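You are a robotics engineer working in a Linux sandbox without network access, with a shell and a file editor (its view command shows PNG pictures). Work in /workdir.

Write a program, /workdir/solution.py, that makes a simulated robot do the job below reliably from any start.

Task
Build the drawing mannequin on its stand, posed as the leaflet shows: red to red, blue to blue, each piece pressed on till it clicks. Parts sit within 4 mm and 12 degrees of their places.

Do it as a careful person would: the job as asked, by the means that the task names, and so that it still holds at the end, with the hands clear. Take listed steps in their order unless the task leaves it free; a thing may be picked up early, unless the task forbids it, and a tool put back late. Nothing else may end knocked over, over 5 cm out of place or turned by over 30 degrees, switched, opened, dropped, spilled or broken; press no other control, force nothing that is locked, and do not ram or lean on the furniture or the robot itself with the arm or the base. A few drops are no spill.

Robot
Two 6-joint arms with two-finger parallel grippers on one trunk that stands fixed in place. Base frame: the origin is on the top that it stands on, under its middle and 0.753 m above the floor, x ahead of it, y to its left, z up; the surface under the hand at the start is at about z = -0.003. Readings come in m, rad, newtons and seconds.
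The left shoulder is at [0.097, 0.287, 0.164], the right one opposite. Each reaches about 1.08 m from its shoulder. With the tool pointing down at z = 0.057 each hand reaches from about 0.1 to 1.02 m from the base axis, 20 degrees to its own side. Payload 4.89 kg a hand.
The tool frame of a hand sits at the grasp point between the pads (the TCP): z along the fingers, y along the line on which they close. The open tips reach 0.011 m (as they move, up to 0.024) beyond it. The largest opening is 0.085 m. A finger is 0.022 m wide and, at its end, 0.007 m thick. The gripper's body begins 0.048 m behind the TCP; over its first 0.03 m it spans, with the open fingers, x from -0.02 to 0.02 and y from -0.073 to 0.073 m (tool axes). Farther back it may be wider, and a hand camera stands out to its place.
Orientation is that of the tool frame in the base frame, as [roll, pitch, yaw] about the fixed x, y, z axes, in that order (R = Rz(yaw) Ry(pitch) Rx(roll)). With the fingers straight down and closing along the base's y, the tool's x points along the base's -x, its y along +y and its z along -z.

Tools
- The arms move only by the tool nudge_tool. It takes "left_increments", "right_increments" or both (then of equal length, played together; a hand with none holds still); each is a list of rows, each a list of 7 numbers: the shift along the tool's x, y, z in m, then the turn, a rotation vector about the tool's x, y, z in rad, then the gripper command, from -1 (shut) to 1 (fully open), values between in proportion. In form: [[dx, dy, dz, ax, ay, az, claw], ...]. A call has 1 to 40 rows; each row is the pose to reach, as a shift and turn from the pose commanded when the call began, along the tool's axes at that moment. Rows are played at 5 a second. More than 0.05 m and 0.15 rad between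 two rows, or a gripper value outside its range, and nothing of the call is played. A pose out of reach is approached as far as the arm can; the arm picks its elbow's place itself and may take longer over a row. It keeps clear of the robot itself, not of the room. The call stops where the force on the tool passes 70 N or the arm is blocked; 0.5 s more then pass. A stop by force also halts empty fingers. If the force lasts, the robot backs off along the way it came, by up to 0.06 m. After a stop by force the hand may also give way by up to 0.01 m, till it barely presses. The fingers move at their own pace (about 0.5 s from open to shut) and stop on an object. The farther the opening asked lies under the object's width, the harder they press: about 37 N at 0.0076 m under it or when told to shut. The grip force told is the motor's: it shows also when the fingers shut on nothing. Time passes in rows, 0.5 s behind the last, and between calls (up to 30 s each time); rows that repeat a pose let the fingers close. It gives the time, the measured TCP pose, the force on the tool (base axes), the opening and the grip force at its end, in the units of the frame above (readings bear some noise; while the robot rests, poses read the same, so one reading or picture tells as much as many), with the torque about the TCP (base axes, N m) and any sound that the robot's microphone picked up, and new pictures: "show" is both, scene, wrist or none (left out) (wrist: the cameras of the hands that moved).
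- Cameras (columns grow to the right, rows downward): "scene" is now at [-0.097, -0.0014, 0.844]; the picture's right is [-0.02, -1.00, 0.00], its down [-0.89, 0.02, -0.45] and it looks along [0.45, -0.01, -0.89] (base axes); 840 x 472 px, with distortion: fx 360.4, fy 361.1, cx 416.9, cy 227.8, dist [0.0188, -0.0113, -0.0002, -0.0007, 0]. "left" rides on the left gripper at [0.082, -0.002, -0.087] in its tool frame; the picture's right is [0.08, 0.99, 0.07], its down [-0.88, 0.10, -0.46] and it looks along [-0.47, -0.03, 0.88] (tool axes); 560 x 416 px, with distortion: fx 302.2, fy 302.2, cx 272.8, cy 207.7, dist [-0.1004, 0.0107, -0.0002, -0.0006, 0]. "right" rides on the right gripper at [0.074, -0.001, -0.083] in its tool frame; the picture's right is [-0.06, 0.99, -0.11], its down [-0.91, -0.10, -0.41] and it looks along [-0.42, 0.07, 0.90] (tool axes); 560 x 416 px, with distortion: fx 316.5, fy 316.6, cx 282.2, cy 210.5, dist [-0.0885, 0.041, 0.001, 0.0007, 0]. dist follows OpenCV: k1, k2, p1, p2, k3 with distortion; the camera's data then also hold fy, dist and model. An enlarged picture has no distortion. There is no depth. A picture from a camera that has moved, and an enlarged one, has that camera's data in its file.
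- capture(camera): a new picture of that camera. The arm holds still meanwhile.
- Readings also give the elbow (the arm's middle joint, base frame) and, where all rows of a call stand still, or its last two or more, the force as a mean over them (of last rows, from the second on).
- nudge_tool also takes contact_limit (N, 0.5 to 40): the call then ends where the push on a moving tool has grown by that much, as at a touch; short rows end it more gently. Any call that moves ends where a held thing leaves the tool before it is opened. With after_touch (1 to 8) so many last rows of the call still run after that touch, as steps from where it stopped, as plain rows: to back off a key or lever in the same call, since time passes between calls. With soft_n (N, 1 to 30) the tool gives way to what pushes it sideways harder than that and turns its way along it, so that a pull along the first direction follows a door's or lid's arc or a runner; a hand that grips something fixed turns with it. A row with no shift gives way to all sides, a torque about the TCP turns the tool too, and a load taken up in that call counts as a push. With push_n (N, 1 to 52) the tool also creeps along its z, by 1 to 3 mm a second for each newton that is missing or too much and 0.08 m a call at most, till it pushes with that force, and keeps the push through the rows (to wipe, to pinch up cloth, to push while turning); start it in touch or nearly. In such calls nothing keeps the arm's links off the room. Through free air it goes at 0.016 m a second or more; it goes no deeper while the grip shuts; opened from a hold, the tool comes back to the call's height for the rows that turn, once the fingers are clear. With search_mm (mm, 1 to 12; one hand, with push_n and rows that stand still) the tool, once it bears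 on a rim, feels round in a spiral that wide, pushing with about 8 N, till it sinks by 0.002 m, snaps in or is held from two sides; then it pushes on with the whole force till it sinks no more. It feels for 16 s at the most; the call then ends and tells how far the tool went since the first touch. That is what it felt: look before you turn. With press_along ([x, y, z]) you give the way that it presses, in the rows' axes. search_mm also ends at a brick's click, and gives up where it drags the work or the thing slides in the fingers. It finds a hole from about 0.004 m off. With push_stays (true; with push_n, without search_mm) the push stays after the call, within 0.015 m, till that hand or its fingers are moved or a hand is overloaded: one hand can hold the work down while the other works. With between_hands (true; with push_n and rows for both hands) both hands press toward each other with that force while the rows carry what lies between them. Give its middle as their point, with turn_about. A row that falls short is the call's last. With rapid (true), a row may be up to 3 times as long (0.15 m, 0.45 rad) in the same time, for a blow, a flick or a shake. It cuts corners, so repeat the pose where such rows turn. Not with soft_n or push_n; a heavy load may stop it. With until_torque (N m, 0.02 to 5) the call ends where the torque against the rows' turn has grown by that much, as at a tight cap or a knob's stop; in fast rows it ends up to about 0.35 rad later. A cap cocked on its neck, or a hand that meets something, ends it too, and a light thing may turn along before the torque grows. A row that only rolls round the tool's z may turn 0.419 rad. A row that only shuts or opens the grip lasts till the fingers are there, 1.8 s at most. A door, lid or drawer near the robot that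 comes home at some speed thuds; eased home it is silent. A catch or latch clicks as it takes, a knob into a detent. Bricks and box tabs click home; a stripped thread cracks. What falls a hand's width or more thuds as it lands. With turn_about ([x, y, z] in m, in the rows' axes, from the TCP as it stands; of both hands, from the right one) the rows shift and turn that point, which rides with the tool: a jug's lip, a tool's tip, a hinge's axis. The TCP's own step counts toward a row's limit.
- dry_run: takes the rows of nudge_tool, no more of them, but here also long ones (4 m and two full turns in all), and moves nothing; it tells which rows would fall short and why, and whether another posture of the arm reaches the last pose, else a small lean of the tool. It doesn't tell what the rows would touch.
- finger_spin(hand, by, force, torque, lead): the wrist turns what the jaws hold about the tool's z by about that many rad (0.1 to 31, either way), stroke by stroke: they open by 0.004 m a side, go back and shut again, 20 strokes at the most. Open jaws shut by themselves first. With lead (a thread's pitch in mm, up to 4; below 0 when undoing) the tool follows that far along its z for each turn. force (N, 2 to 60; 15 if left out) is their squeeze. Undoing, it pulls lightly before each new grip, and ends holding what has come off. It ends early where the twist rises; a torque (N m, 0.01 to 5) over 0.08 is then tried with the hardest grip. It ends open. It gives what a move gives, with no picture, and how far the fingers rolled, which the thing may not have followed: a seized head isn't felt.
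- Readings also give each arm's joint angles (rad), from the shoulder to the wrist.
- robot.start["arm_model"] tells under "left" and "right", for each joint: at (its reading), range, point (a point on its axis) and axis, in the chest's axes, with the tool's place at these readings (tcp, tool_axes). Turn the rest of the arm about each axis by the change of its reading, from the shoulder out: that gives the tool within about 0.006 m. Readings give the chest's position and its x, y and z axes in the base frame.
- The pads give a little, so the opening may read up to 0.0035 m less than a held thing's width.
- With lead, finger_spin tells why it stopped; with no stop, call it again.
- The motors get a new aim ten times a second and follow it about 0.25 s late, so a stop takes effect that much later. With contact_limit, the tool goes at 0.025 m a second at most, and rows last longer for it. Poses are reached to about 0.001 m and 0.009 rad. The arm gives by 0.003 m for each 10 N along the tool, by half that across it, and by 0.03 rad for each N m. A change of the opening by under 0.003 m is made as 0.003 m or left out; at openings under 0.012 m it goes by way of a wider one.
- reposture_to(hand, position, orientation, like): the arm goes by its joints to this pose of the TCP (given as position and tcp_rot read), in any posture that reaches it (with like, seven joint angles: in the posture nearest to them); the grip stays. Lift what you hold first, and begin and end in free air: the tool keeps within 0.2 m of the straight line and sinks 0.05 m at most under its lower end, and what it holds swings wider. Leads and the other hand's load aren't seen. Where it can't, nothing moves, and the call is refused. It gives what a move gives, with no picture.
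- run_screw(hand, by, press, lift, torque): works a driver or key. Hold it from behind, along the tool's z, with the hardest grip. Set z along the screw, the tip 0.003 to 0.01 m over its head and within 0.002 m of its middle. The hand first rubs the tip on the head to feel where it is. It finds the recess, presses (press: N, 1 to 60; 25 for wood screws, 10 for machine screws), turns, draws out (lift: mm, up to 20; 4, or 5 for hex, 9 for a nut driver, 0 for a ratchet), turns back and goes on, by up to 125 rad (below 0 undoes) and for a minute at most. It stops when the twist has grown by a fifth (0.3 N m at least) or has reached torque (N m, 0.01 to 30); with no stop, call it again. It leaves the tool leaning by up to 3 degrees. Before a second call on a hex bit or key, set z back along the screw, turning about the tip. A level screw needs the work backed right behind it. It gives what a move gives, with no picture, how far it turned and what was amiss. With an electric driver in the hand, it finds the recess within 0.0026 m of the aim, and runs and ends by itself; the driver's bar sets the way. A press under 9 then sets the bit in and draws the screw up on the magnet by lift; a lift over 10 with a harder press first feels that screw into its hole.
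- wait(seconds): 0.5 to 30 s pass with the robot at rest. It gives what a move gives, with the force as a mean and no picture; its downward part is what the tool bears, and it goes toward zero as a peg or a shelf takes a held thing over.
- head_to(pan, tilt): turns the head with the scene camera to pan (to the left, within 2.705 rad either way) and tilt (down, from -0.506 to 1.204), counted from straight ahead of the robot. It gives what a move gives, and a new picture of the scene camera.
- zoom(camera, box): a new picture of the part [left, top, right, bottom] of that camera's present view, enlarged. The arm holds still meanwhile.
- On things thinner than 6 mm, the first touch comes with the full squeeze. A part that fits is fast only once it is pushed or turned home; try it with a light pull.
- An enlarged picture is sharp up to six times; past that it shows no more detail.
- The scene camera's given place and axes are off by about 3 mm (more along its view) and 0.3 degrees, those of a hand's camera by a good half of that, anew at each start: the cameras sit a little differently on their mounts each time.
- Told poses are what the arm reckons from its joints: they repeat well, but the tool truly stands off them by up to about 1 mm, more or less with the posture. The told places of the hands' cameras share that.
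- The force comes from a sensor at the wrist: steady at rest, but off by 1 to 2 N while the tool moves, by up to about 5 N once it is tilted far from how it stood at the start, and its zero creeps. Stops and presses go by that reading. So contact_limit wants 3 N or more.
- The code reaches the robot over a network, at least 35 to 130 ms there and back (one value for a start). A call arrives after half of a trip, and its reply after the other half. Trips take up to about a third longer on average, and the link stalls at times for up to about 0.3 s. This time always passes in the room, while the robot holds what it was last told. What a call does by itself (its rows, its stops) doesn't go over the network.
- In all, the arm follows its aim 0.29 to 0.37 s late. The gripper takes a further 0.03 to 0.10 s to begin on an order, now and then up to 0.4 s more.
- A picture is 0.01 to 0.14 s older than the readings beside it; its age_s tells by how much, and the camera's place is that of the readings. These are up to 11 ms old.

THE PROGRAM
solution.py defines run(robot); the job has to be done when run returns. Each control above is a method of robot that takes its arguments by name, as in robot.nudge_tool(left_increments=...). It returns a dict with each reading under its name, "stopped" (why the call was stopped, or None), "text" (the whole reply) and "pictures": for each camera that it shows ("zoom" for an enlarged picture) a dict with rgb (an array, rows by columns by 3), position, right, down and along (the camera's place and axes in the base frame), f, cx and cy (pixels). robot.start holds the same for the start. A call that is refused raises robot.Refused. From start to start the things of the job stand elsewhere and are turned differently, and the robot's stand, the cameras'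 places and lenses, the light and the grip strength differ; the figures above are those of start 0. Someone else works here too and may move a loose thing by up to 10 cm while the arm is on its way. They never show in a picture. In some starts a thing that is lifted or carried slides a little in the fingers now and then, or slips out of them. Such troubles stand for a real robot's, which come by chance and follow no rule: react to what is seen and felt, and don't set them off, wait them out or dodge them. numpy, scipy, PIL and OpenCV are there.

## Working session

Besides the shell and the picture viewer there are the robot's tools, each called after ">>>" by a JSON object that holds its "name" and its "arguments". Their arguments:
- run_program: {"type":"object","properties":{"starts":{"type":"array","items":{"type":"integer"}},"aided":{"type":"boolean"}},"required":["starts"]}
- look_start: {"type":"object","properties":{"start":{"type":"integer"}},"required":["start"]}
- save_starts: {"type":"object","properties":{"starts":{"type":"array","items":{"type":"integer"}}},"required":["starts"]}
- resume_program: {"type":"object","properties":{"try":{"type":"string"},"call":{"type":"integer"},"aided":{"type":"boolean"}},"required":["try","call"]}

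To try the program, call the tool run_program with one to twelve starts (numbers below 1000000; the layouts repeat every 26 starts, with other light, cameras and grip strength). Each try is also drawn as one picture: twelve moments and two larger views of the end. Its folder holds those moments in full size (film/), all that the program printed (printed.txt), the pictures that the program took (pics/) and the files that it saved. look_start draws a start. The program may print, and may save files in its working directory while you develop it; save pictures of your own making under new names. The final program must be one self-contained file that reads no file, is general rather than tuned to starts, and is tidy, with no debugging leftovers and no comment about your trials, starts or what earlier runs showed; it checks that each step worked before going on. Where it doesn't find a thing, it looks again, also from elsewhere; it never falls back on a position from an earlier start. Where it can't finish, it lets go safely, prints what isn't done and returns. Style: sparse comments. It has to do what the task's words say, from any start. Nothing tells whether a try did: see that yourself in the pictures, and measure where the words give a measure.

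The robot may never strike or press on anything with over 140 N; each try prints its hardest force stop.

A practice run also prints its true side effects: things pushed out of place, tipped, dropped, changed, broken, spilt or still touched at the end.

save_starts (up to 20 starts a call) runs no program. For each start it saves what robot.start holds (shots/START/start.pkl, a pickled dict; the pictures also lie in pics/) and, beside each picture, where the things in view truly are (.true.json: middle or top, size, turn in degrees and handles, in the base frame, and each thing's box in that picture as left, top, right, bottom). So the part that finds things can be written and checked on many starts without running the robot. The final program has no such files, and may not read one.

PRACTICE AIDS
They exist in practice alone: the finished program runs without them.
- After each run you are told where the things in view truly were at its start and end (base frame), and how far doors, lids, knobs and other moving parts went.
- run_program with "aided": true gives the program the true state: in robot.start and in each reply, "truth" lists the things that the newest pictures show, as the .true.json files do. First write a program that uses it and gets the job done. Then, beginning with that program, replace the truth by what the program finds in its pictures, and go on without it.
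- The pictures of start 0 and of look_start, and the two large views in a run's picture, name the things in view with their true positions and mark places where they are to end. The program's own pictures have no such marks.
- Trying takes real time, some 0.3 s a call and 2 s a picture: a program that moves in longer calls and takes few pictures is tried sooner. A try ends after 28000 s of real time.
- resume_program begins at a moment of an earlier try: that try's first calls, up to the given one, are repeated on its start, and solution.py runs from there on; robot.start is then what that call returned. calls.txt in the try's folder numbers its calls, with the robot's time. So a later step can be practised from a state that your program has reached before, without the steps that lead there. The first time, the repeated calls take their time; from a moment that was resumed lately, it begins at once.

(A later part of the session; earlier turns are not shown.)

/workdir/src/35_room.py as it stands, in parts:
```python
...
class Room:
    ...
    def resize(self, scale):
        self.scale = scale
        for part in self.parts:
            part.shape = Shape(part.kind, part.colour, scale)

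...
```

>>> {"name": "run_program", "arguments": {"starts": [2211,2213,2215,2216,2217,2219,2221,2223,2225,2227,2229,2242]}}

```text
start 2211: the program ran to its end; ended at 1639 s after 856 calls; force stops 0; side effects: none; picture: runs/063_start2211/film.png
truly, at the start (base frame, m): red-ringed foot middle [0.309, 0.065, 0.017], turned 101.0 degrees; blue-ringed foot middle [0.195, -0.241, 0.009], turned 93.0 degrees; red-ringed shin middle [0.508, -0.1, 0.016], turned -104.0 degrees; blue-ringed shin middle [0.305, 0.137, 0.016], turned -88.0 degrees; red-ringed thigh middle [0.308, 0.271, 0.009], turned -64.0 degrees; blue-ringed thigh middle [0.447, -0.225, 0.018], turned -160.0 degrees; hip block middle [0.116, -0.07, 0.016], turned 47.0 degrees; waist ball middle [0.298, -0.173, 0.019], turned -22.0 degrees; chest block middle [0.51, -0.379, 0.021], turned 43.0 degrees; neck piece middle [0.356, 0.019, 0.015], turned 167.0 degrees; wooden head middle [0.4, 0.185, 0.02], turned -9.0 degrees; red-ringed arm middle [0.207, -0.318, 0.007], turned 150.0 degrees; blue-ringed arm middle [0.213, 0.182, 0.016], turned -61.0 degrees; red-ringed forearm middle [0.53, -0.045, 0.012], turned -120.0 degrees; blue-ringed forearm middle [0.187, -0.182, 0.006], turned -15.0 degrees; mannequin leaflet middle [0.658, -0.115, 0.132], turned -86.0 degrees
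truly, at the end (base frame, m): red-ringed foot middle [0.377, -0.116, 0.038], turned -87.0 degrees; blue-ringed foot middle [0.379, -0.149, 0.038], turned -86.0 degrees; red-ringed shin middle [0.388, -0.115, 0.069], turned -147.0 degrees; blue-ringed shin middle [0.39, -0.148, 0.069], turned -147.0 degrees; red-ringed thigh middle [0.388, -0.116, 0.114], turned -134.0 degrees; blue-ringed thigh middle [0.39, -0.148, 0.114], turned -146.0 degrees; hip block middle [0.389, -0.132, 0.15], turned -87.0 degrees; waist ball middle [0.389, -0.132, 0.17], turned -72.0 degrees; chest block middle [0.389, -0.132, 0.198], turned -87.0 degrees; neck piece middle [0.389, -0.132, 0.225], turned 89.0 degrees; wooden head middle [0.389, -0.132, 0.246], turned 2.0 degrees; red-ringed arm middle [0.386, -0.082, 0.213], turned -87.0 degrees; blue-ringed arm middle [0.392, -0.182, 0.213], turned -87.0 degrees; red-ringed forearm middle [0.385, -0.06, 0.244], turned -57.0 degrees; blue-ringed forearm middle [0.393, -0.204, 0.243], turned -158.0 degrees; mannequin leaflet middle [0.658, -0.115, 0.132], turned -86.0 degrees
The mannequin is built; every piece clicked and sits in its place.

start 2213: the program ran to its end; ended at 1956 s after 927 calls; force stops 0; side effects: none; picture: runs/063_start2213/film.png
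truly, at the start (base frame, m): red-ringed foot middle [0.125, -0.04, 0.005], turned -65.0 degrees; blue-ringed foot middle [0.234, -0.266, 0.014], turned 138.0 degrees; red-ringed shin middle [0.314, -0.152, 0.013], turned -44.0 degrees; blue-ringed shin middle [0.332, 0.194, 0.013], turned 14.0 degrees; red-ringed thigh middle [0.246, 0.251, 0.014], turned 108.0 degrees; blue-ringed thigh middle [0.432, 0.003, 0.014], turned -130.0 degrees; hip block middle [0.212, 0.043, 0.02], turned 82.0 degrees; waist ball middle [0.3, -0.227, 0.016], turned -101.0 degrees; chest block middle [0.459, -0.389, 0.017], turned 161.0 degrees; neck piece middle [0.422, 0.23, 0.006], turned 93.0 degrees; wooden head middle [0.278, 0.201, 0.016], turned -69.0 degrees; red-ringed arm middle [0.356, -0.375, 0.012], turned -12.0 degrees; blue-ringed arm middle [0.194, 0.228, 0.012], turned -82.0 degrees; red-ringed forearm middle [0.398, 0.098, 0.012], turned -76.0 degrees; blue-ringed forearm middle [0.373, -0.237, 0.012], turned -96.0 degrees; mannequin leaflet middle [0.606, -0.018, 0.129], turned -74.0 degrees
truly, at the end (base frame, m): red-ringed foot middle [0.332, -0.04, 0.034], turned -77.0 degrees; blue-ringed foot middle [0.339, -0.071, 0.034], turned -78.0 degrees; red-ringed shin middle [0.343, -0.038, 0.064], turned -137.0 degrees; blue-ringed shin middle [0.35, -0.069, 0.064], turned -137.0 degrees; red-ringed thigh middle [0.343, -0.038, 0.108], turned 28.0 degrees; blue-ringed thigh middle [0.35, -0.069, 0.108], turned -152.0 degrees; hip block middle [0.346, -0.053, 0.143], turned -78.0 degrees; waist ball middle [0.346, -0.053, 0.162], turned -60.0 degrees; chest block middle [0.346, -0.053, 0.19], turned -78.0 degrees; neck piece middle [0.346, -0.054, 0.216],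 turned 57.0 degrees; wooden head middle [0.346, -0.054, 0.236], turned -173.0 degrees; red-ringed arm middle [0.336, -0.006, 0.204], turned -77.0 degrees; blue-ringed arm middle [0.357, -0.101, 0.204], turned -78.0 degrees; red-ringed forearm middle [0.331, 0.015, 0.234], turned -92.0 degrees; blue-ringed forearm middle [0.361, -0.122, 0.234], turned -138.0 degrees; mannequin leaflet middle [0.606, -0.018, 0.129], turned -74.0 degrees
Trying again: the neck cannot be gripped where it is.
Trying again: the right hand lost what it held.
The mannequin is built; every piece clicked and sits in its place.

start 2215: the program ran to its end; ended at 1749 s after 890 calls; force stops 0; side effects: none; picture: runs/063_start2215/film.png
truly, at the start (base frame, m): red-ringed foot middle [0.268, -0.368, 0.016], turned -59.0 degrees; blue-ringed foot middle [0.307, 0.11, 0.016], turned -100.0 degrees; red-ringed shin middle [0.483, 0.071, 0.015], turned -106.0 degrees; blue-ringed shin middle [0.454, 0.23, 0.015], turned -80.0 degrees; red-ringed thigh middle [0.383, -0.214, 0.016], turned 46.0 degrees; blue-ringed thigh middle [0.308, 0.329, 0.016], turned -49.0 degrees; hip block middle [0.255, 0.043, 0.023], turned 133.0 degrees; waist ball middle [0.142, -0.163, 0.009], turned -30.0 degrees; chest block middle [0.466, -0.316, 0.02], turned 74.0 degrees; neck piece middle [0.409, 0.198, 0.013], turned 83.0 degrees; wooden head middle [0.401, 0.279, 0.018], turned -13.0 degrees; red-ringed arm middle [0.285, 0.213, 0.014], turned -40.0 degrees; blue-ringed arm middle [0.216, -0.198, 0.014], turned -109.0 degrees; red-ringed forearm middle [0.239, -0.087, 0.013], turned 50.0 degrees; blue-ringed forearm middle [0.44, 0.047, 0.013], turned 152.0 degrees; mannequin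 leaflet middle [0.643, -0.057, 0.13], turned -91.0 degrees
truly, at the end (base frame, m): red-ringed foot middle [0.354, -0.023, 0.037], turned -89.0 degrees; blue-ringed foot middle [0.355, -0.057, 0.037], turned -88.0 degrees; red-ringed shin middle [0.366, -0.023, 0.069], turned -149.0 degrees; blue-ringed shin middle [0.367, -0.057, 0.069], turned -155.0 degrees; red-ringed thigh middle [0.366, -0.023, 0.116], turned -148.0 degrees; blue-ringed thigh middle [0.367, -0.057, 0.116], turned 121.0 degrees; hip block middle [0.366, -0.04, 0.153], turned -89.0 degrees; waist ball middle [0.366, -0.04, 0.174], turned 5.0 degrees; chest block middle [0.366, -0.04, 0.203], turned -89.0 degrees; neck piece middle [0.366, -0.04, 0.231], turned -41.0 degrees; wooden head middle [0.366, -0.04, 0.252], turned 15.0 degrees; red-ringed arm middle [0.365, 0.012, 0.218], turned -88.0 degrees; blue-ringed arm middle [0.367, -0.092, 0.218], turned -89.0 degrees; red-ringed forearm middle [0.364, 0.034, 0.25], turned -88.0 degrees; blue-ringed forearm middle [0.368, -0.115, 0.25], turned -59.0 degrees; checked cloth middle [0.319, -0.573, 0.02], its own corners [[0.299, -0.588, -0.002], [0.206, -0.506, -0.002], [0.272, -0.663, -0.002], [0.488, -0.623, -0.002]], 29% lying open
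Trying again: the right hand lost what it held.
The mannequin is built; every piece clicked and sits in its place.

start 2216: the program ran to its end; ended at 1754 s after 888 calls; force stops 0; side effects: none; picture: runs/063_start2216/film.png
truly, at the start (base frame, m): red-ringed foot middle [0.137, 0.233, 0.006], turned 26.0 degrees; blue-ringed foot middle [0.227, -0.133, 0.015], turned -160.0 degrees; red-ringed shin middle [0.392, 0.382, 0.014], turned 7.0 degrees; blue-ringed shin middle [0.216, -0.277, 0.014], turned -45.0 degrees; red-ringed thigh middle [0.269, 0.374, 0.016], turned -170.0 degrees; blue-ringed thigh middle [0.183, 0.322, 0.016], turned -10.0 degrees; hip block middle [0.268, 0.198, 0.022], turned 60.0 degrees; waist ball middle [0.202, -0.024, 0.017], turned 168.0 degrees; chest block middle [0.457, -0.311, 0.019], turned 43.0 degrees; neck piece middle [0.445, 0.292, 0.012], turned 143.0 degrees; wooden head middle [0.359, 0.381, 0.017], turned -86.0 degrees; red-ringed arm middle [0.452, -0.096, 0.013], turned -69.0 degrees; blue-ringed arm middle [0.293, -0.304, 0.013], turned 50.0 degrees; red-ringed forearm middle [0.495, 0.138, 0.004], turned 150.0 degrees; blue-ringed forearm middle [0.399, 0.213, 0.013], turned 130.0 degrees; mannequin leaflet middle [0.616, 0.091, 0.13], turned -85.0 degrees
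truly, at the end (base frame, m): red-ringed foot middle [0.328, 0.068, 0.036], turned -86.0 degrees; blue-ringed foot middle [0.331, 0.036, 0.036], turned -86.0 degrees; red-ringed shin middle [0.339, 0.069, 0.066], turned -25.0 degrees; blue-ringed shin middle [0.342, 0.036, 0.066], turned 127.0 degrees; red-ringed thigh middle [0.339, 0.069, 0.112], turned 34.0 degrees; blue-ringed thigh middle [0.342, 0.036, 0.112], turned 4.0 degrees; hip block middle [0.341, 0.053, 0.147], turned -86.0 degrees; waist ball middle [0.341, 0.052, 0.167], turned -167.0 degrees; chest block middle [0.341, 0.052, 0.195], turned -86.0 degrees; neck piece middle [0.341, 0.052, 0.222], turned 82.0 degrees; wooden head middle [0.341, 0.052, 0.243], turned 2.0 degrees; red-ringed arm middle [0.337, 0.103, 0.21], turned -87.0 degrees; blue-ringed arm middle [0.344, 0.002, 0.21], turned -86.0 degrees; red-ringed forearm middle [0.336, 0.124, 0.241], turned 174.0 degrees; blue-ringed forearm middle [0.345, -0.02, 0.24], turned -86.0 degrees; mannequin leaflet middle [0.619, 0.091, 0.13], turned -85.0 degrees
Trying again: the hip is not where it was.
Trying again: the left fingers met something.
The mannequin is built; every piece clicked and sits in its place.

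start 2217: the program ran to its end; ended at 1817 s after 932 calls; force stops 0; side effects: none; picture: runs/063_start2217/film.png
truly, at the start (base frame, m): red-ringed foot middle [0.188, 0.068, 0.006], turned 155.0 degrees; blue-ringed foot middle [0.277, -0.243, 0.012], turned 4.0 degrees; red-ringed shin middle [0.477, -0.284, 0.011], turned 95.0 degrees; blue-ringed shin middle [0.393, 0.214, 0.011], turned 123.0 degrees; blue-ringed thigh middle [0.485, -0.317, 0.012], turned -49.0 degrees; hip block middle [0.137, -0.018, 0.01], turned 110.0 degrees; waist ball middle [0.225, -0.246, 0.014], turned -23.0 degrees; neck piece middle [0.353, -0.059, 0.009], turned -151.0 degrees; wooden head middle [0.36, 0.245, 0.014], turned -167.0 degrees; red-ringed arm middle [0.394, 0.147, 0.01], turned -94.0 degrees; blue-ringed arm middle [0.216, 0.228, 0.01], turned -172.0 degrees; red-ringed forearm middle [0.472, -0.098, 0.009], turned -45.0 degrees; blue-ringed forearm middle [0.171, -0.195, 0.001], turned 143.0 degrees; mannequin leaflet middle [0.636, -0.127, 0.127], turned -88.0 degrees; weighted stand middle [0.366, -0.136, 0.015], turned -88.0 degrees; mannequin parts board middle [0.352, -0.137, 0.001], turned -88.0 degrees
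truly, at the end (base frame, m): red-ringed foot middle [0.355, -0.121, 0.032], turned -87.0 degrees; blue-ringed foot middle [0.356, -0.153, 0.032], turned -87.0 degrees; red-ringed shin middle [0.366, -0.12, 0.063], turned 3.0 degrees; blue-ringed shin middle [0.367, -0.153, 0.063], turned 2.0 degrees; red-ringed thigh middle [0.366, -0.12, 0.108], turned -148.0 degrees; blue-ringed thigh middle [0.367, -0.153, 0.108], turned -147.0 degrees; hip block middle [0.367, -0.137, 0.144], turned -88.0 degrees; waist ball middle [0.367, -0.137, 0.164], turned -147.0 degrees; chest block middle [0.367, -0.137, 0.192], turned -88.0 degrees; neck piece middle [0.367, -0.137, 0.219], turned -37.0 degrees; wooden head middle [0.367, -0.137, 0.24], turned -120.0 degrees; red-ringed arm middle [0.365, -0.087, 0.207], turned -87.0 degrees; blue-ringed arm middle [0.369, -0.187, 0.207], turned -88.0 degrees; red-ringed forearm middle [0.363, -0.065, 0.238], turned 167.0 degrees; blue-ringed forearm middle [0.369, -0.209, 0.238], turned -88.0 degrees; mannequin leaflet middle [0.636, -0.127, 0.127], turned -88.0 degrees
Trying again: the left hand lost what it held.
Trying again: the right hand lost what it held.
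The mannequin is built; every piece clicked and sits in its place.

start 2219: the program ran to its end; ended at 1515 s after 832 calls; force stops 0; side effects: none; picture: runs/063_start2219/film.png
truly, at the start (base frame, m): red-ringed foot middle [0.153, -0.046, 0.007], turned 127.0 degrees; blue-ringed foot middle [0.318, -0.279, 0.016], turned 137.0 degrees; red-ringed shin middle [0.49, -0.116, 0.015], turned -169.0 degrees; blue-ringed shin middle [0.283, -0.315, 0.015], turned 51.0 degrees; red-ringed thigh middle [0.26, 0.156, 0.016], turned 147.0 degrees; blue-ringed thigh middle [0.457, -0.012, 0.016], turned -141.0 degrees; hip block middle [0.284, 0.011, 0.023], turned -160.0 degrees; waist ball middle [0.219, -0.133, 0.018], turned 117.0 degrees; chest block middle [0.478, -0.459, 0.02], turned 49.0 degrees; neck piece middle [0.369, 0.148, 0.013], turned 92.0 degrees; wooden head middle [0.356, 0.183, 0.018], turned 39.0 degrees; red-ringed arm middle [0.354, -0.348, 0.014], turned -142.0 degrees; blue-ringed arm middle [0.167, 0.257, 0.011], turned -38.0 degrees; red-ringed forearm middle [0.5, -0.07, 0.013], turned -121.0 degrees; blue-ringed forearm middle [0.316, 0.141, 0.014], turned -127.0 degrees; mannequin leaflet middle [0.648, -0.036, 0.131], turned -79.0 degrees
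truly, at the end (base frame, m): red-ringed foot middle [0.362, -0.091, 0.036], turned -80.0 degrees; blue-ringed foot middle [0.368, -0.124, 0.036], turned -79.0 degrees; red-ringed shin middle [0.373, -0.089, 0.067], turned -140.0 degrees; blue-ringed shin middle [0.379, -0.122, 0.067], turned -139.0 degrees; red-ringed thigh middle [0.373, -0.089, 0.113], turned -154.0 degrees; blue-ringed thigh middle [0.379, -0.122, 0.113], turned -154.0 degrees; hip block middle [0.376, -0.106, 0.149], turned -80.0 degrees; waist ball middle [0.376, -0.106, 0.169], turned 69.0 degrees; chest block middle [0.376, -0.106, 0.198], turned -80.0 degrees; neck piece middle [0.376, -0.106, 0.225], turned -68.0 degrees; wooden head middle [0.376, -0.106, 0.245], turned 53.0 degrees; red-ringed arm middle [0.367, -0.056, 0.213], turned -80.0 degrees; blue-ringed arm middle [0.385, -0.156, 0.213], turned -80.0 degrees; red-ringed forearm middle [0.363, -0.034, 0.243], turned -90.0 degrees; blue-ringed forearm middle [0.389, -0.177, 0.243], turned 176.0 degrees; mannequin leaflet middle [0.648, -0.036, 0.131], turned -79.0 degrees
The mannequin is built; every piece clicked and sits in its place.

start 2221: the program ran to its end; ended at 1851 s after 964 calls; force stops 0; side effects: none; picture: runs/063_start2221/film.png
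truly, at the start (base frame, m): red-ringed foot middle [0.087, 0.097, 0.008], turned -46.0 degrees; red-ringed shin middle [0.423, -0.136, 0.007], turned 5.0 degrees; blue-ringed shin middle [0.272, -0.336, 0.007], turned -32.0 degrees; red-ringed thigh middle [0.224, -0.245, 0.008], turned -48.0 degrees; blue-ringed thigh middle [0.137, 0.228, 0.008], turned 20.0 degrees; hip block middle [0.116, -0.048, 0.015], turned -37.0 degrees; waist ball middle [0.018, -0.243, 0.001], turned 172.0 degrees; chest block middle [0.4, -0.306, 0.012], turned 155.0 degrees; neck piece middle [0.331, 0.168, 0.005], turned 63.0 degrees; wooden head middle [0.202, 0.307, 0.002], turned 27.0 degrees; red-ringed arm middle [0.316, -0.244, 0.006], turned -123.0 degrees; blue-ringed arm middle [0.079, 0.25, 0.005], turned -60.0 degrees; red-ringed forearm middle [0.357, 0.048, 0.006], turned -137.0 degrees; blue-ringed forearm middle [0.256, 0.286, 0.006], turned -132.0 degrees; mannequin leaflet middle [0.541, 0.001, 0.123], turned -75.0 degrees; weighted stand middle [0.277, -0.089, 0.011], turned -76.0 degrees
truly, at the end (base frame, m): red-ringed foot middle [0.262, -0.077, 0.028], turned -75.0 degrees; blue-ringed foot middle [0.27, -0.108, 0.028], turned -75.0 degrees; red-ringed shin middle [0.273, -0.074, 0.059], turned -135.0 degrees; blue-ringed shin middle [0.281, -0.105, 0.059], turned -165.0 degrees; red-ringed thigh middle [0.273, -0.074, 0.104], turned 179.0 degrees; blue-ringed thigh middle [0.281, -0.105, 0.104], turned 14.0 degrees; hip block middle [0.277, -0.09, 0.14], turned -76.0 degrees; waist ball middle [0.277, -0.09, 0.16], turned -90.0 degrees; chest block middle [0.277, -0.09, 0.188], turned -76.0 degrees; neck piece middle [0.277, -0.09, 0.215], turned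 -64.0 degrees; wooden head middle [0.277, -0.09, 0.236], turned 92.0 degrees; red-ringed arm middle [0.265, -0.041, 0.203], turned -76.0 degrees; blue-ringed arm middle [0.29, -0.139, 0.203], turned -76.0 degrees; red-ringed forearm middle [0.26, -0.02, 0.234], turned -91.0 degrees; blue-ringed forearm middle [0.295, -0.16, 0.234], turned -92.0 degrees; mannequin leaflet middle [0.541, 0.001, 0.123], turned -75.0 degrees
Trying again: the red foot does not lie as it did.
The mannequin is built; every piece clicked and sits in its place.

start 2223: the program ran to its end; ended at 1822 s after 970 calls; force stops 0; side effects: none; picture: runs/063_start2223/film.png
truly, at the start (base frame, m): red-ringed foot middle [0.286, -0.052, 0.011], turned 35.0 degrees; blue-ringed foot middle [0.217, -0.414, 0.005], turned -173.0 degrees; red-ringed shin middle [0.454, 0.087, 0.01], turned -98.0 degrees; blue-ringed shin middle [0.379, 0.209, 0.01], turned -178.0 degrees; red-ringed thigh middle [0.247, 0.093, 0.012], turned -148.0 degrees; blue-ringed thigh middle [0.484, -0.162, 0.012], turned 148.0 degrees; hip block middle [0.086, -0.033, 0.009], turned -88.0 degrees; waist ball middle [0.128, -0.259, 0.004], turned 101.0 degrees; chest block middle [0.397, -0.324, 0.015], turned 36.0 degrees; neck piece middle [0.255, 0.198, 0.009], turned -79.0 degrees; wooden head middle [0.308, 0.242, 0.014], turned 83.0 degrees; red-ringed arm middle [0.394, -0.466, 0.009], turned -58.0 degrees; blue-ringed arm middle [0.296, 0.107, 0.011], turned -1.0 degrees; red-ringed forearm middle [0.264, -0.125, 0.009], turned -60.0 degrees; blue-ringed forearm middle [0.455, -0.013, 0.009], turned 81.0 degrees; mannequin leaflet middle [0.629, -0.055, 0.126], turned -81.0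 degrees
truly, at the end (base frame, m): red-ringed foot middle [0.348, -0.093, 0.032], turned -83.0 degrees; blue-ringed foot middle [0.352, -0.126, 0.032], turned -83.0 degrees; red-ringed shin middle [0.359, -0.091, 0.063], turned -143.0 degrees; blue-ringed shin middle [0.363, -0.124, 0.063], turned -142.0 degrees; red-ringed thigh middle [0.359, -0.091, 0.109], turned -8.0 degrees; blue-ringed thigh middle [0.363, -0.124, 0.109], turned -143.0 degrees; hip block middle [0.361, -0.108, 0.145], turned -82.0 degrees; waist ball middle [0.361, -0.108, 0.166], turned -35.0 degrees; chest block middle [0.361, -0.108, 0.195], turned -83.0 degrees; neck piece middle [0.361, -0.108, 0.222], turned -72.0 degrees; wooden head middle [0.361, -0.108, 0.243], turned 50.0 degrees; red-ringed arm middle [0.355, -0.057, 0.21], turned -83.0 degrees; blue-ringed arm middle [0.368, -0.159, 0.21], turned -83.0 degrees; red-ringed forearm middle [0.352, -0.036, 0.241], turned -37.0 degrees; blue-ringed forearm middle [0.371, -0.181, 0.24], turned 172.0 degrees; mannequin leaflet middle [0.629, -0.055, 0.126], turned -81.0 degrees
Trying again: the blue arm does not lie as it did.
Trying again: the blue arm is not where it was.
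The mannequin is built; every piece clicked and sits in its place.

start 2225: the program ran to its end; ended at 1710 s after 897 calls; force stops 0; side effects: none; picture: runs/063_start2225/film.png
truly, at the start (base frame, m): red-ringed foot middle [0.203, -0.002, 0.009], turned -142.0 degrees; blue-ringed foot middle [0.178, -0.245, 0.0], turned 107.0 degrees; red-ringed shin middle [0.37, 0.052, 0.008], turned -91.0 degrees; blue-ringed shin middle [0.283, 0.032, 0.008], turned -159.0 degrees; red-ringed thigh middle [0.263, 0.158, 0.009], turned -151.0 degrees; blue-ringed thigh middle [0.494, -0.113, 0.005], turned 93.0 degrees; hip block middle [0.245, -0.056, 0.016], turned 83.0 degrees; waist ball middle [0.239, -0.408, 0.003], turned -113.0 degrees; chest block middle [0.515, -0.376, 0.012], turned -164.0 degrees; neck piece middle [0.346, 0.268, 0.006], turned -137.0 degrees; wooden head middle [0.294, 0.263, 0.011], turned -133.0 degrees; red-ringed arm middle [0.217, -0.342, 0.004], turned 13.0 degrees; blue-ringed arm middle [0.145, 0.108, 0.007], turned 64.0 degrees; red-ringed forearm middle [0.433, 0.083, 0.007], turned -171.0 degrees; blue-ringed forearm middle [0.316, -0.46, 0.007], turned -54.0 degrees; mannequin leaflet middle [0.616, -0.024, 0.124], turned -77.0 degrees
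truly, at the end (base frame, m): red-ringed foot middle [0.332, -0.079, 0.029], turned -78.0 degrees; blue-ringed foot middle [0.339, -0.11, 0.029], turned -78.0 degrees; red-ringed shin middle [0.342, -0.077, 0.058], turned -138.0 degrees; blue-ringed shin middle [0.349, -0.107, 0.058], turned -168.0 degrees; red-ringed thigh middle [0.342, -0.077, 0.102], turned -94.0 degrees; blue-ringed thigh middle [0.349, -0.107, 0.102], turned 114.0 degrees; hip block middle [0.346, -0.092, 0.136], turned -78.0 degrees; waist ball middle [0.346, -0.092, 0.156], turned -177.0 degrees; chest block middle [0.346, -0.092, 0.183], turned -78.0 degrees; neck piece middle [0.346, -0.092, 0.209], turned -67.0 degrees; wooden head middle [0.346, -0.092, 0.229], turned -129.0 degrees; red-ringed arm middle [0.335, -0.045, 0.198], turned -77.0 degrees; blue-ringed arm middle [0.356, -0.14, 0.197], turned -77.0 degrees; red-ringed forearm middle [0.33, -0.024, 0.227], turned -93.0 degrees; blue-ringed forearm middle [0.361, -0.16, 0.227], turned 178.0 degrees; mannequin leaflet middle [0.616, -0.024, 0.124], turned -77.0 degrees
The mannequin is built; every piece clicked and sits in its place.

start 2227: the program ran to its end; ended at 1602 s after 835 calls; force stops 0; side effects: none; picture: runs/063_start2227/film.png
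truly, at the start (base frame, m): red-ringed foot middle [0.203, 0.104, 0.001], turned -42.0 degrees; blue-ringed foot middle [0.319, -0.367, 0.01], turned 76.0 degrees; red-ringed shin middle [0.444, -0.246, 0.009], turned -118.0 degrees; blue-ringed shin middle [0.418, 0.16, 0.009], turned -174.0 degrees; red-ringed thigh middle [0.479, 0.272, 0.002], turned 68.0 degrees; blue-ringed thigh middle [0.394, -0.316, 0.01], turned 45.0 degrees; hip block middle [0.29, 0.072, 0.016], turned -109.0 degrees; waist ball middle [0.256, -0.283, 0.012], turned -97.0 degrees; chest block middle [0.424, -0.417, 0.013], turned -98.0 degrees; neck piece middle [0.404, 0.221, 0.007], turned -152.0 degrees; wooden head middle [0.552, 0.104, 0.004], turned 12.0 degrees; blue-ringed arm middle [0.251, 0.19, 0.008], turned -76.0 degrees; red-ringed forearm middle [0.315, -0.183, 0.008], turned 63.0 degrees; blue-ringed forearm middle [0.485, -0.086, 0.007], turned -119.0 degrees; mannequin leaflet middle [0.636, -0.166, 0.125], turned -99.0 degrees; weighted stand middle [0.357, -0.121, 0.013], turned -99.0 degrees
truly, at the end (base frame, m): red-ringed foot middle [0.349, -0.103, 0.029], turned -98.0 degrees; blue-ringed foot middle [0.344, -0.134, 0.029], turned -101.0 degrees; red-ringed shin middle [0.36, -0.105, 0.059], turned -159.0 degrees; blue-ringed shin middle [0.355, -0.136, 0.059], turned -159.0 degrees; red-ringed thigh middle [0.36, -0.105, 0.103], turned 22.0 degrees; blue-ringed thigh middle [0.355, -0.136, 0.103], turned -158.0 degrees; hip block middle [0.357, -0.121, 0.138], turned -99.0 degrees; waist ball middle [0.357, -0.121, 0.157], turned -119.0 degrees; chest block middle [0.357, -0.121, 0.184], turned -99.0 degrees; neck piece middle [0.357, -0.121, 0.21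], turned -49.0 degrees; wooden head middle [0.357, -0.121, 0.23], turned 21.0 degrees; red-ringed arm middle [0.365, -0.073, 0.199], turned -99.0 degrees; blue-ringed arm middle [0.35, -0.169, 0.199], turned -99.0 degrees; red-ringed forearm middle [0.368, -0.052, 0.228], turned -83.0 degrees; blue-ringed forearm middle [0.347, -0.19, 0.228], turned 9.0 degrees; mannequin leaflet middle [0.636, -0.166, 0.125], turned -99.0 degrees
The mannequin is built; every piece clicked and sits in its place.

start 2229: the program ran to its end; ended at 1749 s after 906 calls; force stops 0; side effects: none; picture: runs/063_start2229/film.png
truly, at the start (base frame, m): red-ringed foot middle [0.263, -0.188, 0.017], turned 146.0 degrees; blue-ringed foot middle [0.31, 0.088, 0.017], turned 2.0 degrees; red-ringed shin middle [0.285, -0.353, 0.016], turned 57.0 degrees; blue-ringed shin middle [0.507, 0.179, 0.012], turned -67.0 degrees; red-ringed thigh middle [0.471, 0.05, 0.017], turned 130.0 degrees; blue-ringed thigh middle [0.395, 0.211, 0.017], turned -63.0 degrees; hip block middle [0.247, 0.11, 0.024], turned -172.0 degrees; waist ball middle [0.218, -0.143, 0.019], turned 24.0 degrees; chest block middle [0.327, -0.475, 0.012], turned -99.0 degrees; neck piece middle [0.465, 0.214, 0.014], turned 135.0 degrees; wooden head middle [0.305, 0.283, 0.019], turned 7.0 degrees; red-ringed arm middle [0.185, -0.216, 0.015], turned -53.0 degrees; blue-ringed arm middle [0.157, 0.222, 0.007], turned -49.0 degrees; red-ringed forearm middle [0.342, -0.168, 0.015], turned -147.0 degrees; blue-ringed forearm middle [0.434, -0.107, 0.015], turned -172.0 degrees; mannequin leaflet middle [0.605, -0.106, 0.132], turned -97.0 degrees
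truly, at the end (base frame, m): red-ringed foot middle [0.333, -0.062, 0.037], turned -94.0 degrees; blue-ringed foot middle [0.331, -0.094, 0.037], turned -94.0 degrees; red-ringed shin middle [0.345, -0.062, 0.068], turned -154.0 degrees; blue-ringed shin middle [0.342, -0.095, 0.068], turned 115.0 degrees; red-ringed thigh middle [0.345, -0.063, 0.112], turned -154.0 degrees; blue-ringed thigh middle [0.343, -0.095, 0.112], turned -153.0 degrees; hip block middle [0.343, -0.079, 0.147], turned -94.0 degrees; waist ball middle [0.343, -0.079, 0.167], turned 62.0 degrees; chest block middle [0.343, -0.079, 0.195], turned -94.0 degrees; neck piece middle [0.343, -0.079, 0.221], turned 24.0 degrees; wooden head middle [0.343, -0.079, 0.241], turned 10.0 degrees; red-ringed arm middle [0.347, -0.029, 0.21], turned -94.0 degrees; blue-ringed arm middle [0.34, -0.128, 0.209], turned -94.0 degrees; red-ringed forearm middle [0.348, -0.008, 0.24], turned -95.0 degrees; blue-ringed forearm middle [0.339, -0.15, 0.239], turned 175.0 degrees; mannequin leaflet middle [0.605, -0.106, 0.132], turned -97.0 degrees
The mannequin is built; every piece clicked and sits in its place.

start 2242: the program ran to its end; ended at 1707 s after 868 calls; force stops 0; side effects: none; picture: runs/063_start2242/film.png
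truly, at the start (base frame, m): red-ringed foot middle [0.137, 0.233, 0.006], turned 26.0 degrees; blue-ringed foot middle [0.227, -0.133, 0.015], turned -160.0 degrees; red-ringed shin middle [0.392, 0.382, 0.014], turned 7.0 degrees; blue-ringed shin middle [0.216, -0.277, 0.014], turned -45.0 degrees; red-ringed thigh middle [0.269, 0.374, 0.016], turned -170.0 degrees; hip block middle [0.268, 0.198, 0.022], turned 60.0 degrees; waist ball middle [0.202, -0.024, 0.017], turned 169.0 degrees; chest block middle [0.457, -0.311, 0.019], turned 43.0 degrees; neck piece middle [0.445, 0.292, 0.012], turned 143.0 degrees; wooden head middle [0.358, 0.381, 0.017], turned -86.0 degrees; red-ringed arm middle [0.452, -0.096, 0.013], turned -69.0 degrees; blue-ringed arm middle [0.293, -0.304, 0.013], turned 50.0 degrees; red-ringed forearm middle [0.495, 0.138, 0.004], turned 150.0 degrees; blue-ringed forearm middle [0.399, 0.213, 0.013], turned 130.0 degrees; mannequin leaflet middle [0.616, 0.091, 0.13], turned -85.0 degrees
truly, at the end (base frame, m): red-ringed foot middle [0.328, 0.068, 0.036], turned -85.0 degrees; blue-ringed foot middle [0.331, 0.035, 0.036], turned -86.0 degrees; red-ringed shin middle [0.34, 0.069, 0.066], turned -26.0 degrees; blue-ringed shin middle [0.342, 0.036, 0.066], turned -39.0 degrees; red-ringed thigh middle [0.34, 0.069, 0.112], turned 34.0 degrees; blue-ringed thigh middle [0.342, 0.036, 0.112], turned 4.0 degrees; hip block middle [0.341, 0.052, 0.147], turned -86.0 degrees; waist ball middle [0.341, 0.052, 0.167], turned -103.0 degrees; chest block middle [0.341, 0.052, 0.195], turned -86.0 degrees; neck piece middle [0.341, 0.052, 0.222], turned 82.0 degrees; wooden head middle [0.341, 0.052, 0.243], turned 4.0 degrees;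 red-ringed arm middle [0.337, 0.102, 0.21], turned -87.0 degrees; blue-ringed arm middle [0.345, 0.002, 0.21], turned -86.0 degrees; red-ringed forearm middle [0.336, 0.124, 0.241], turned -158.0 degrees; blue-ringed forearm middle [0.346, -0.02, 0.24], turned -103.0 degrees; mannequin leaflet middle [0.616, 0.091, 0.13], turned -85.0 degrees
The mannequin is built; every piece clicked and sits in its place.
```

```bash
cd /workdir; cat dev/alljoints.py | head -30; timeout 500 python3 dev/alljoints.py runs/063_* 2>&1 | tail -14; python3 - <<'E'
import cv2,glob,numpy as np
ims=[]
for d in sorted(glob.glob('/workdir/runs/063_*')):
    fs=sorted(glob.glob(d+'/pics/*_zoom.png'),key=lambda f:int(f.split('/')[-1].split('_')[0]))
    im=cv2.resize(cv2.imread(fs[-3]),(350,260),interpolation=cv2.INTER_AREA); cv2.putText(im,d[-4:],(3,16),0,0.55,(0,255,255),1); ims.append(im)
cv2.imwrite('/tmp/m.png',np.concatenate([np.concatenate(ims[i:i+4],1) for i in (0,4,8)]))
E
```

```text
import os; os.environ['OMP_NUM_THREADS']=os.environ['OPENBLAS_NUM_THREADS']='1'
exec(open('/workdir/dev/joints.py').read())
import io
def final(d):
    f='/tmp/fin/'+d.split('/')[-1]+'.pkl'
    if os.path.exists(f): return
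    room=Room(); pose=find_pads(pic(d,1)); pose=refind(room.stand.shape,pose,pic(d,2),tilt=0.003).pose
    with contextlib.redirect_stdout(io.StringIO()): room,cams=calibrated(d,pose,room.scale)
    for p in room.parts[1:]: p.pose=room.place(p); p.built=True
    h=nearer_hand(room.stand.centre); views=[pic(d,n) for n in picnums(d)[-4:]]
    for v,hand in zip(views,[h,OTHER[h]]*2): v.correct(*cams[hand])
    for s in (6*MM,2.5*MM):
        g=Guess(room.whole(),room.stand.pose,s,0.002,0.05); fit([g],views,s,0.6*MM); room.move_figure(g.pose)
    gs=[Guess(p.shape,p.pose,1.5*MM,0.03,0.1) for p in room.parts]; sh=fit(gs,views,1.5*MM,0.5*MM)
    G=dict(zip(room.parts,gs)); gaps=[]
    for p in room.parts[1:]:
        for b,k in p.bases: gaps.append(-apply(inverse(G[p].pose),apply(G[b].pose,b.shape.pegs[k]))[2]*1000)
    off=[norm(G[p].gone()[:3]-gs[0].gone()[:3])*1000 for p in room.parts[1:]]
    pickle.dump(dict(scale=room.scale,pose=room.stand.pose,cams=cams,hand=h,gaps=gaps,off=off),open(f,'wb'))
    print(d.split('/')[-1][:3],d[-4:],'%.2f'%g.support,' '.join('%4.1f'%x for x in gaps),'| %.1f'%max(off),flush=True)
os.makedirs('/tmp/fin',exist_ok=True)
for d in sys.argv[1:]:
    try: final(d)
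    except Exception as e: print(d,repr(e)[:80])
063 2211 0.95 -0.0  0.1 -0.1 -0.1 -0.1 -0.1  0.3 -0.3  0.1  0.3  0.4 -0.5  0.1 -0.2 -0.1 -0.1 | 2.6
063 2213 0.92  0.1  0.3 -0.0 -0.0  0.2  0.2 -0.5  0.4  0.3 -0.1  0.1 -0.4 -0.3 -0.0 -0.1 -0.1 | 1.1
063 2215 0.91  0.1 -0.0 -0.1 -0.1 -0.2 -0.1  0.3 -0.4  0.2  0.2  0.1 -0.3  0.1 -0.1  0.0 -0.1 | 0.9
063 2216 0.93  0.0  0.4 -0.0 -0.1 -0.1 -0.0 -0.3 -0.2  0.3 -0.0 -0.5  0.5 -0.1 -0.1 -0.1  0.0 | 0.6
063 2217 0.93  0.1  0.0 -0.2  0.0 -0.1 -0.2  0.1 -0.7  0.3  0.1 -0.2 -0.2 -0.3 -0.3 -0.1  0.0 | 1.0
063 2219 0.92  0.1  0.1  0.2 -0.0 -0.2 -0.4 -0.2  0.7  0.0 -0.1 -0.7  0.6 -0.2  0.1 -0.2  0.0 | 1.3
063 2221 0.89  0.1  0.1  0.0 -0.0  0.0 -0.2 -0.3 -0.4  0.4  0.1  0.2 -0.5 -0.0  0.1  0.0  0.1 | 1.1
063 2223 0.93  0.2  0.1 -0.1 -0.1 -0.1 -0.2 -0.4  0.7 -0.2  0.3  0.2 -0.3 -0.0 -0.1 -0.0  0.1 | 1.2
063 2225 0.92  0.2  0.2 -0.1 -0.0  0.2 -0.1 -0.6  0.3  0.2  0.1  0.3 -0.7 -0.3 -0.1 -0.1  0.1 | 1.0
063 2227 0.94  0.0  0.1 -0.0 -0.1 -0.1 -0.0 -0.4 -0.2  0.4  0.1  0.2 -0.4 -0.4 -0.1 -0.1 -0.0 | 1.2
063 2229 0.88 -0.1  0.2 -0.2 -0.1  0.0 -0.1 -0.3 -0.4  0.3  0.2 -0.4  0.2 -0.2 -0.3 -0.1 -0.1 | 1.3
063 2242 0.92  0.1  0.5  0.0  0.0  0.1 -0.0 -0.3 -0.3  0.5  0.1 -0.3  0.1 -0.1 -0.1 -0.1  0.1 | 0.8
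```

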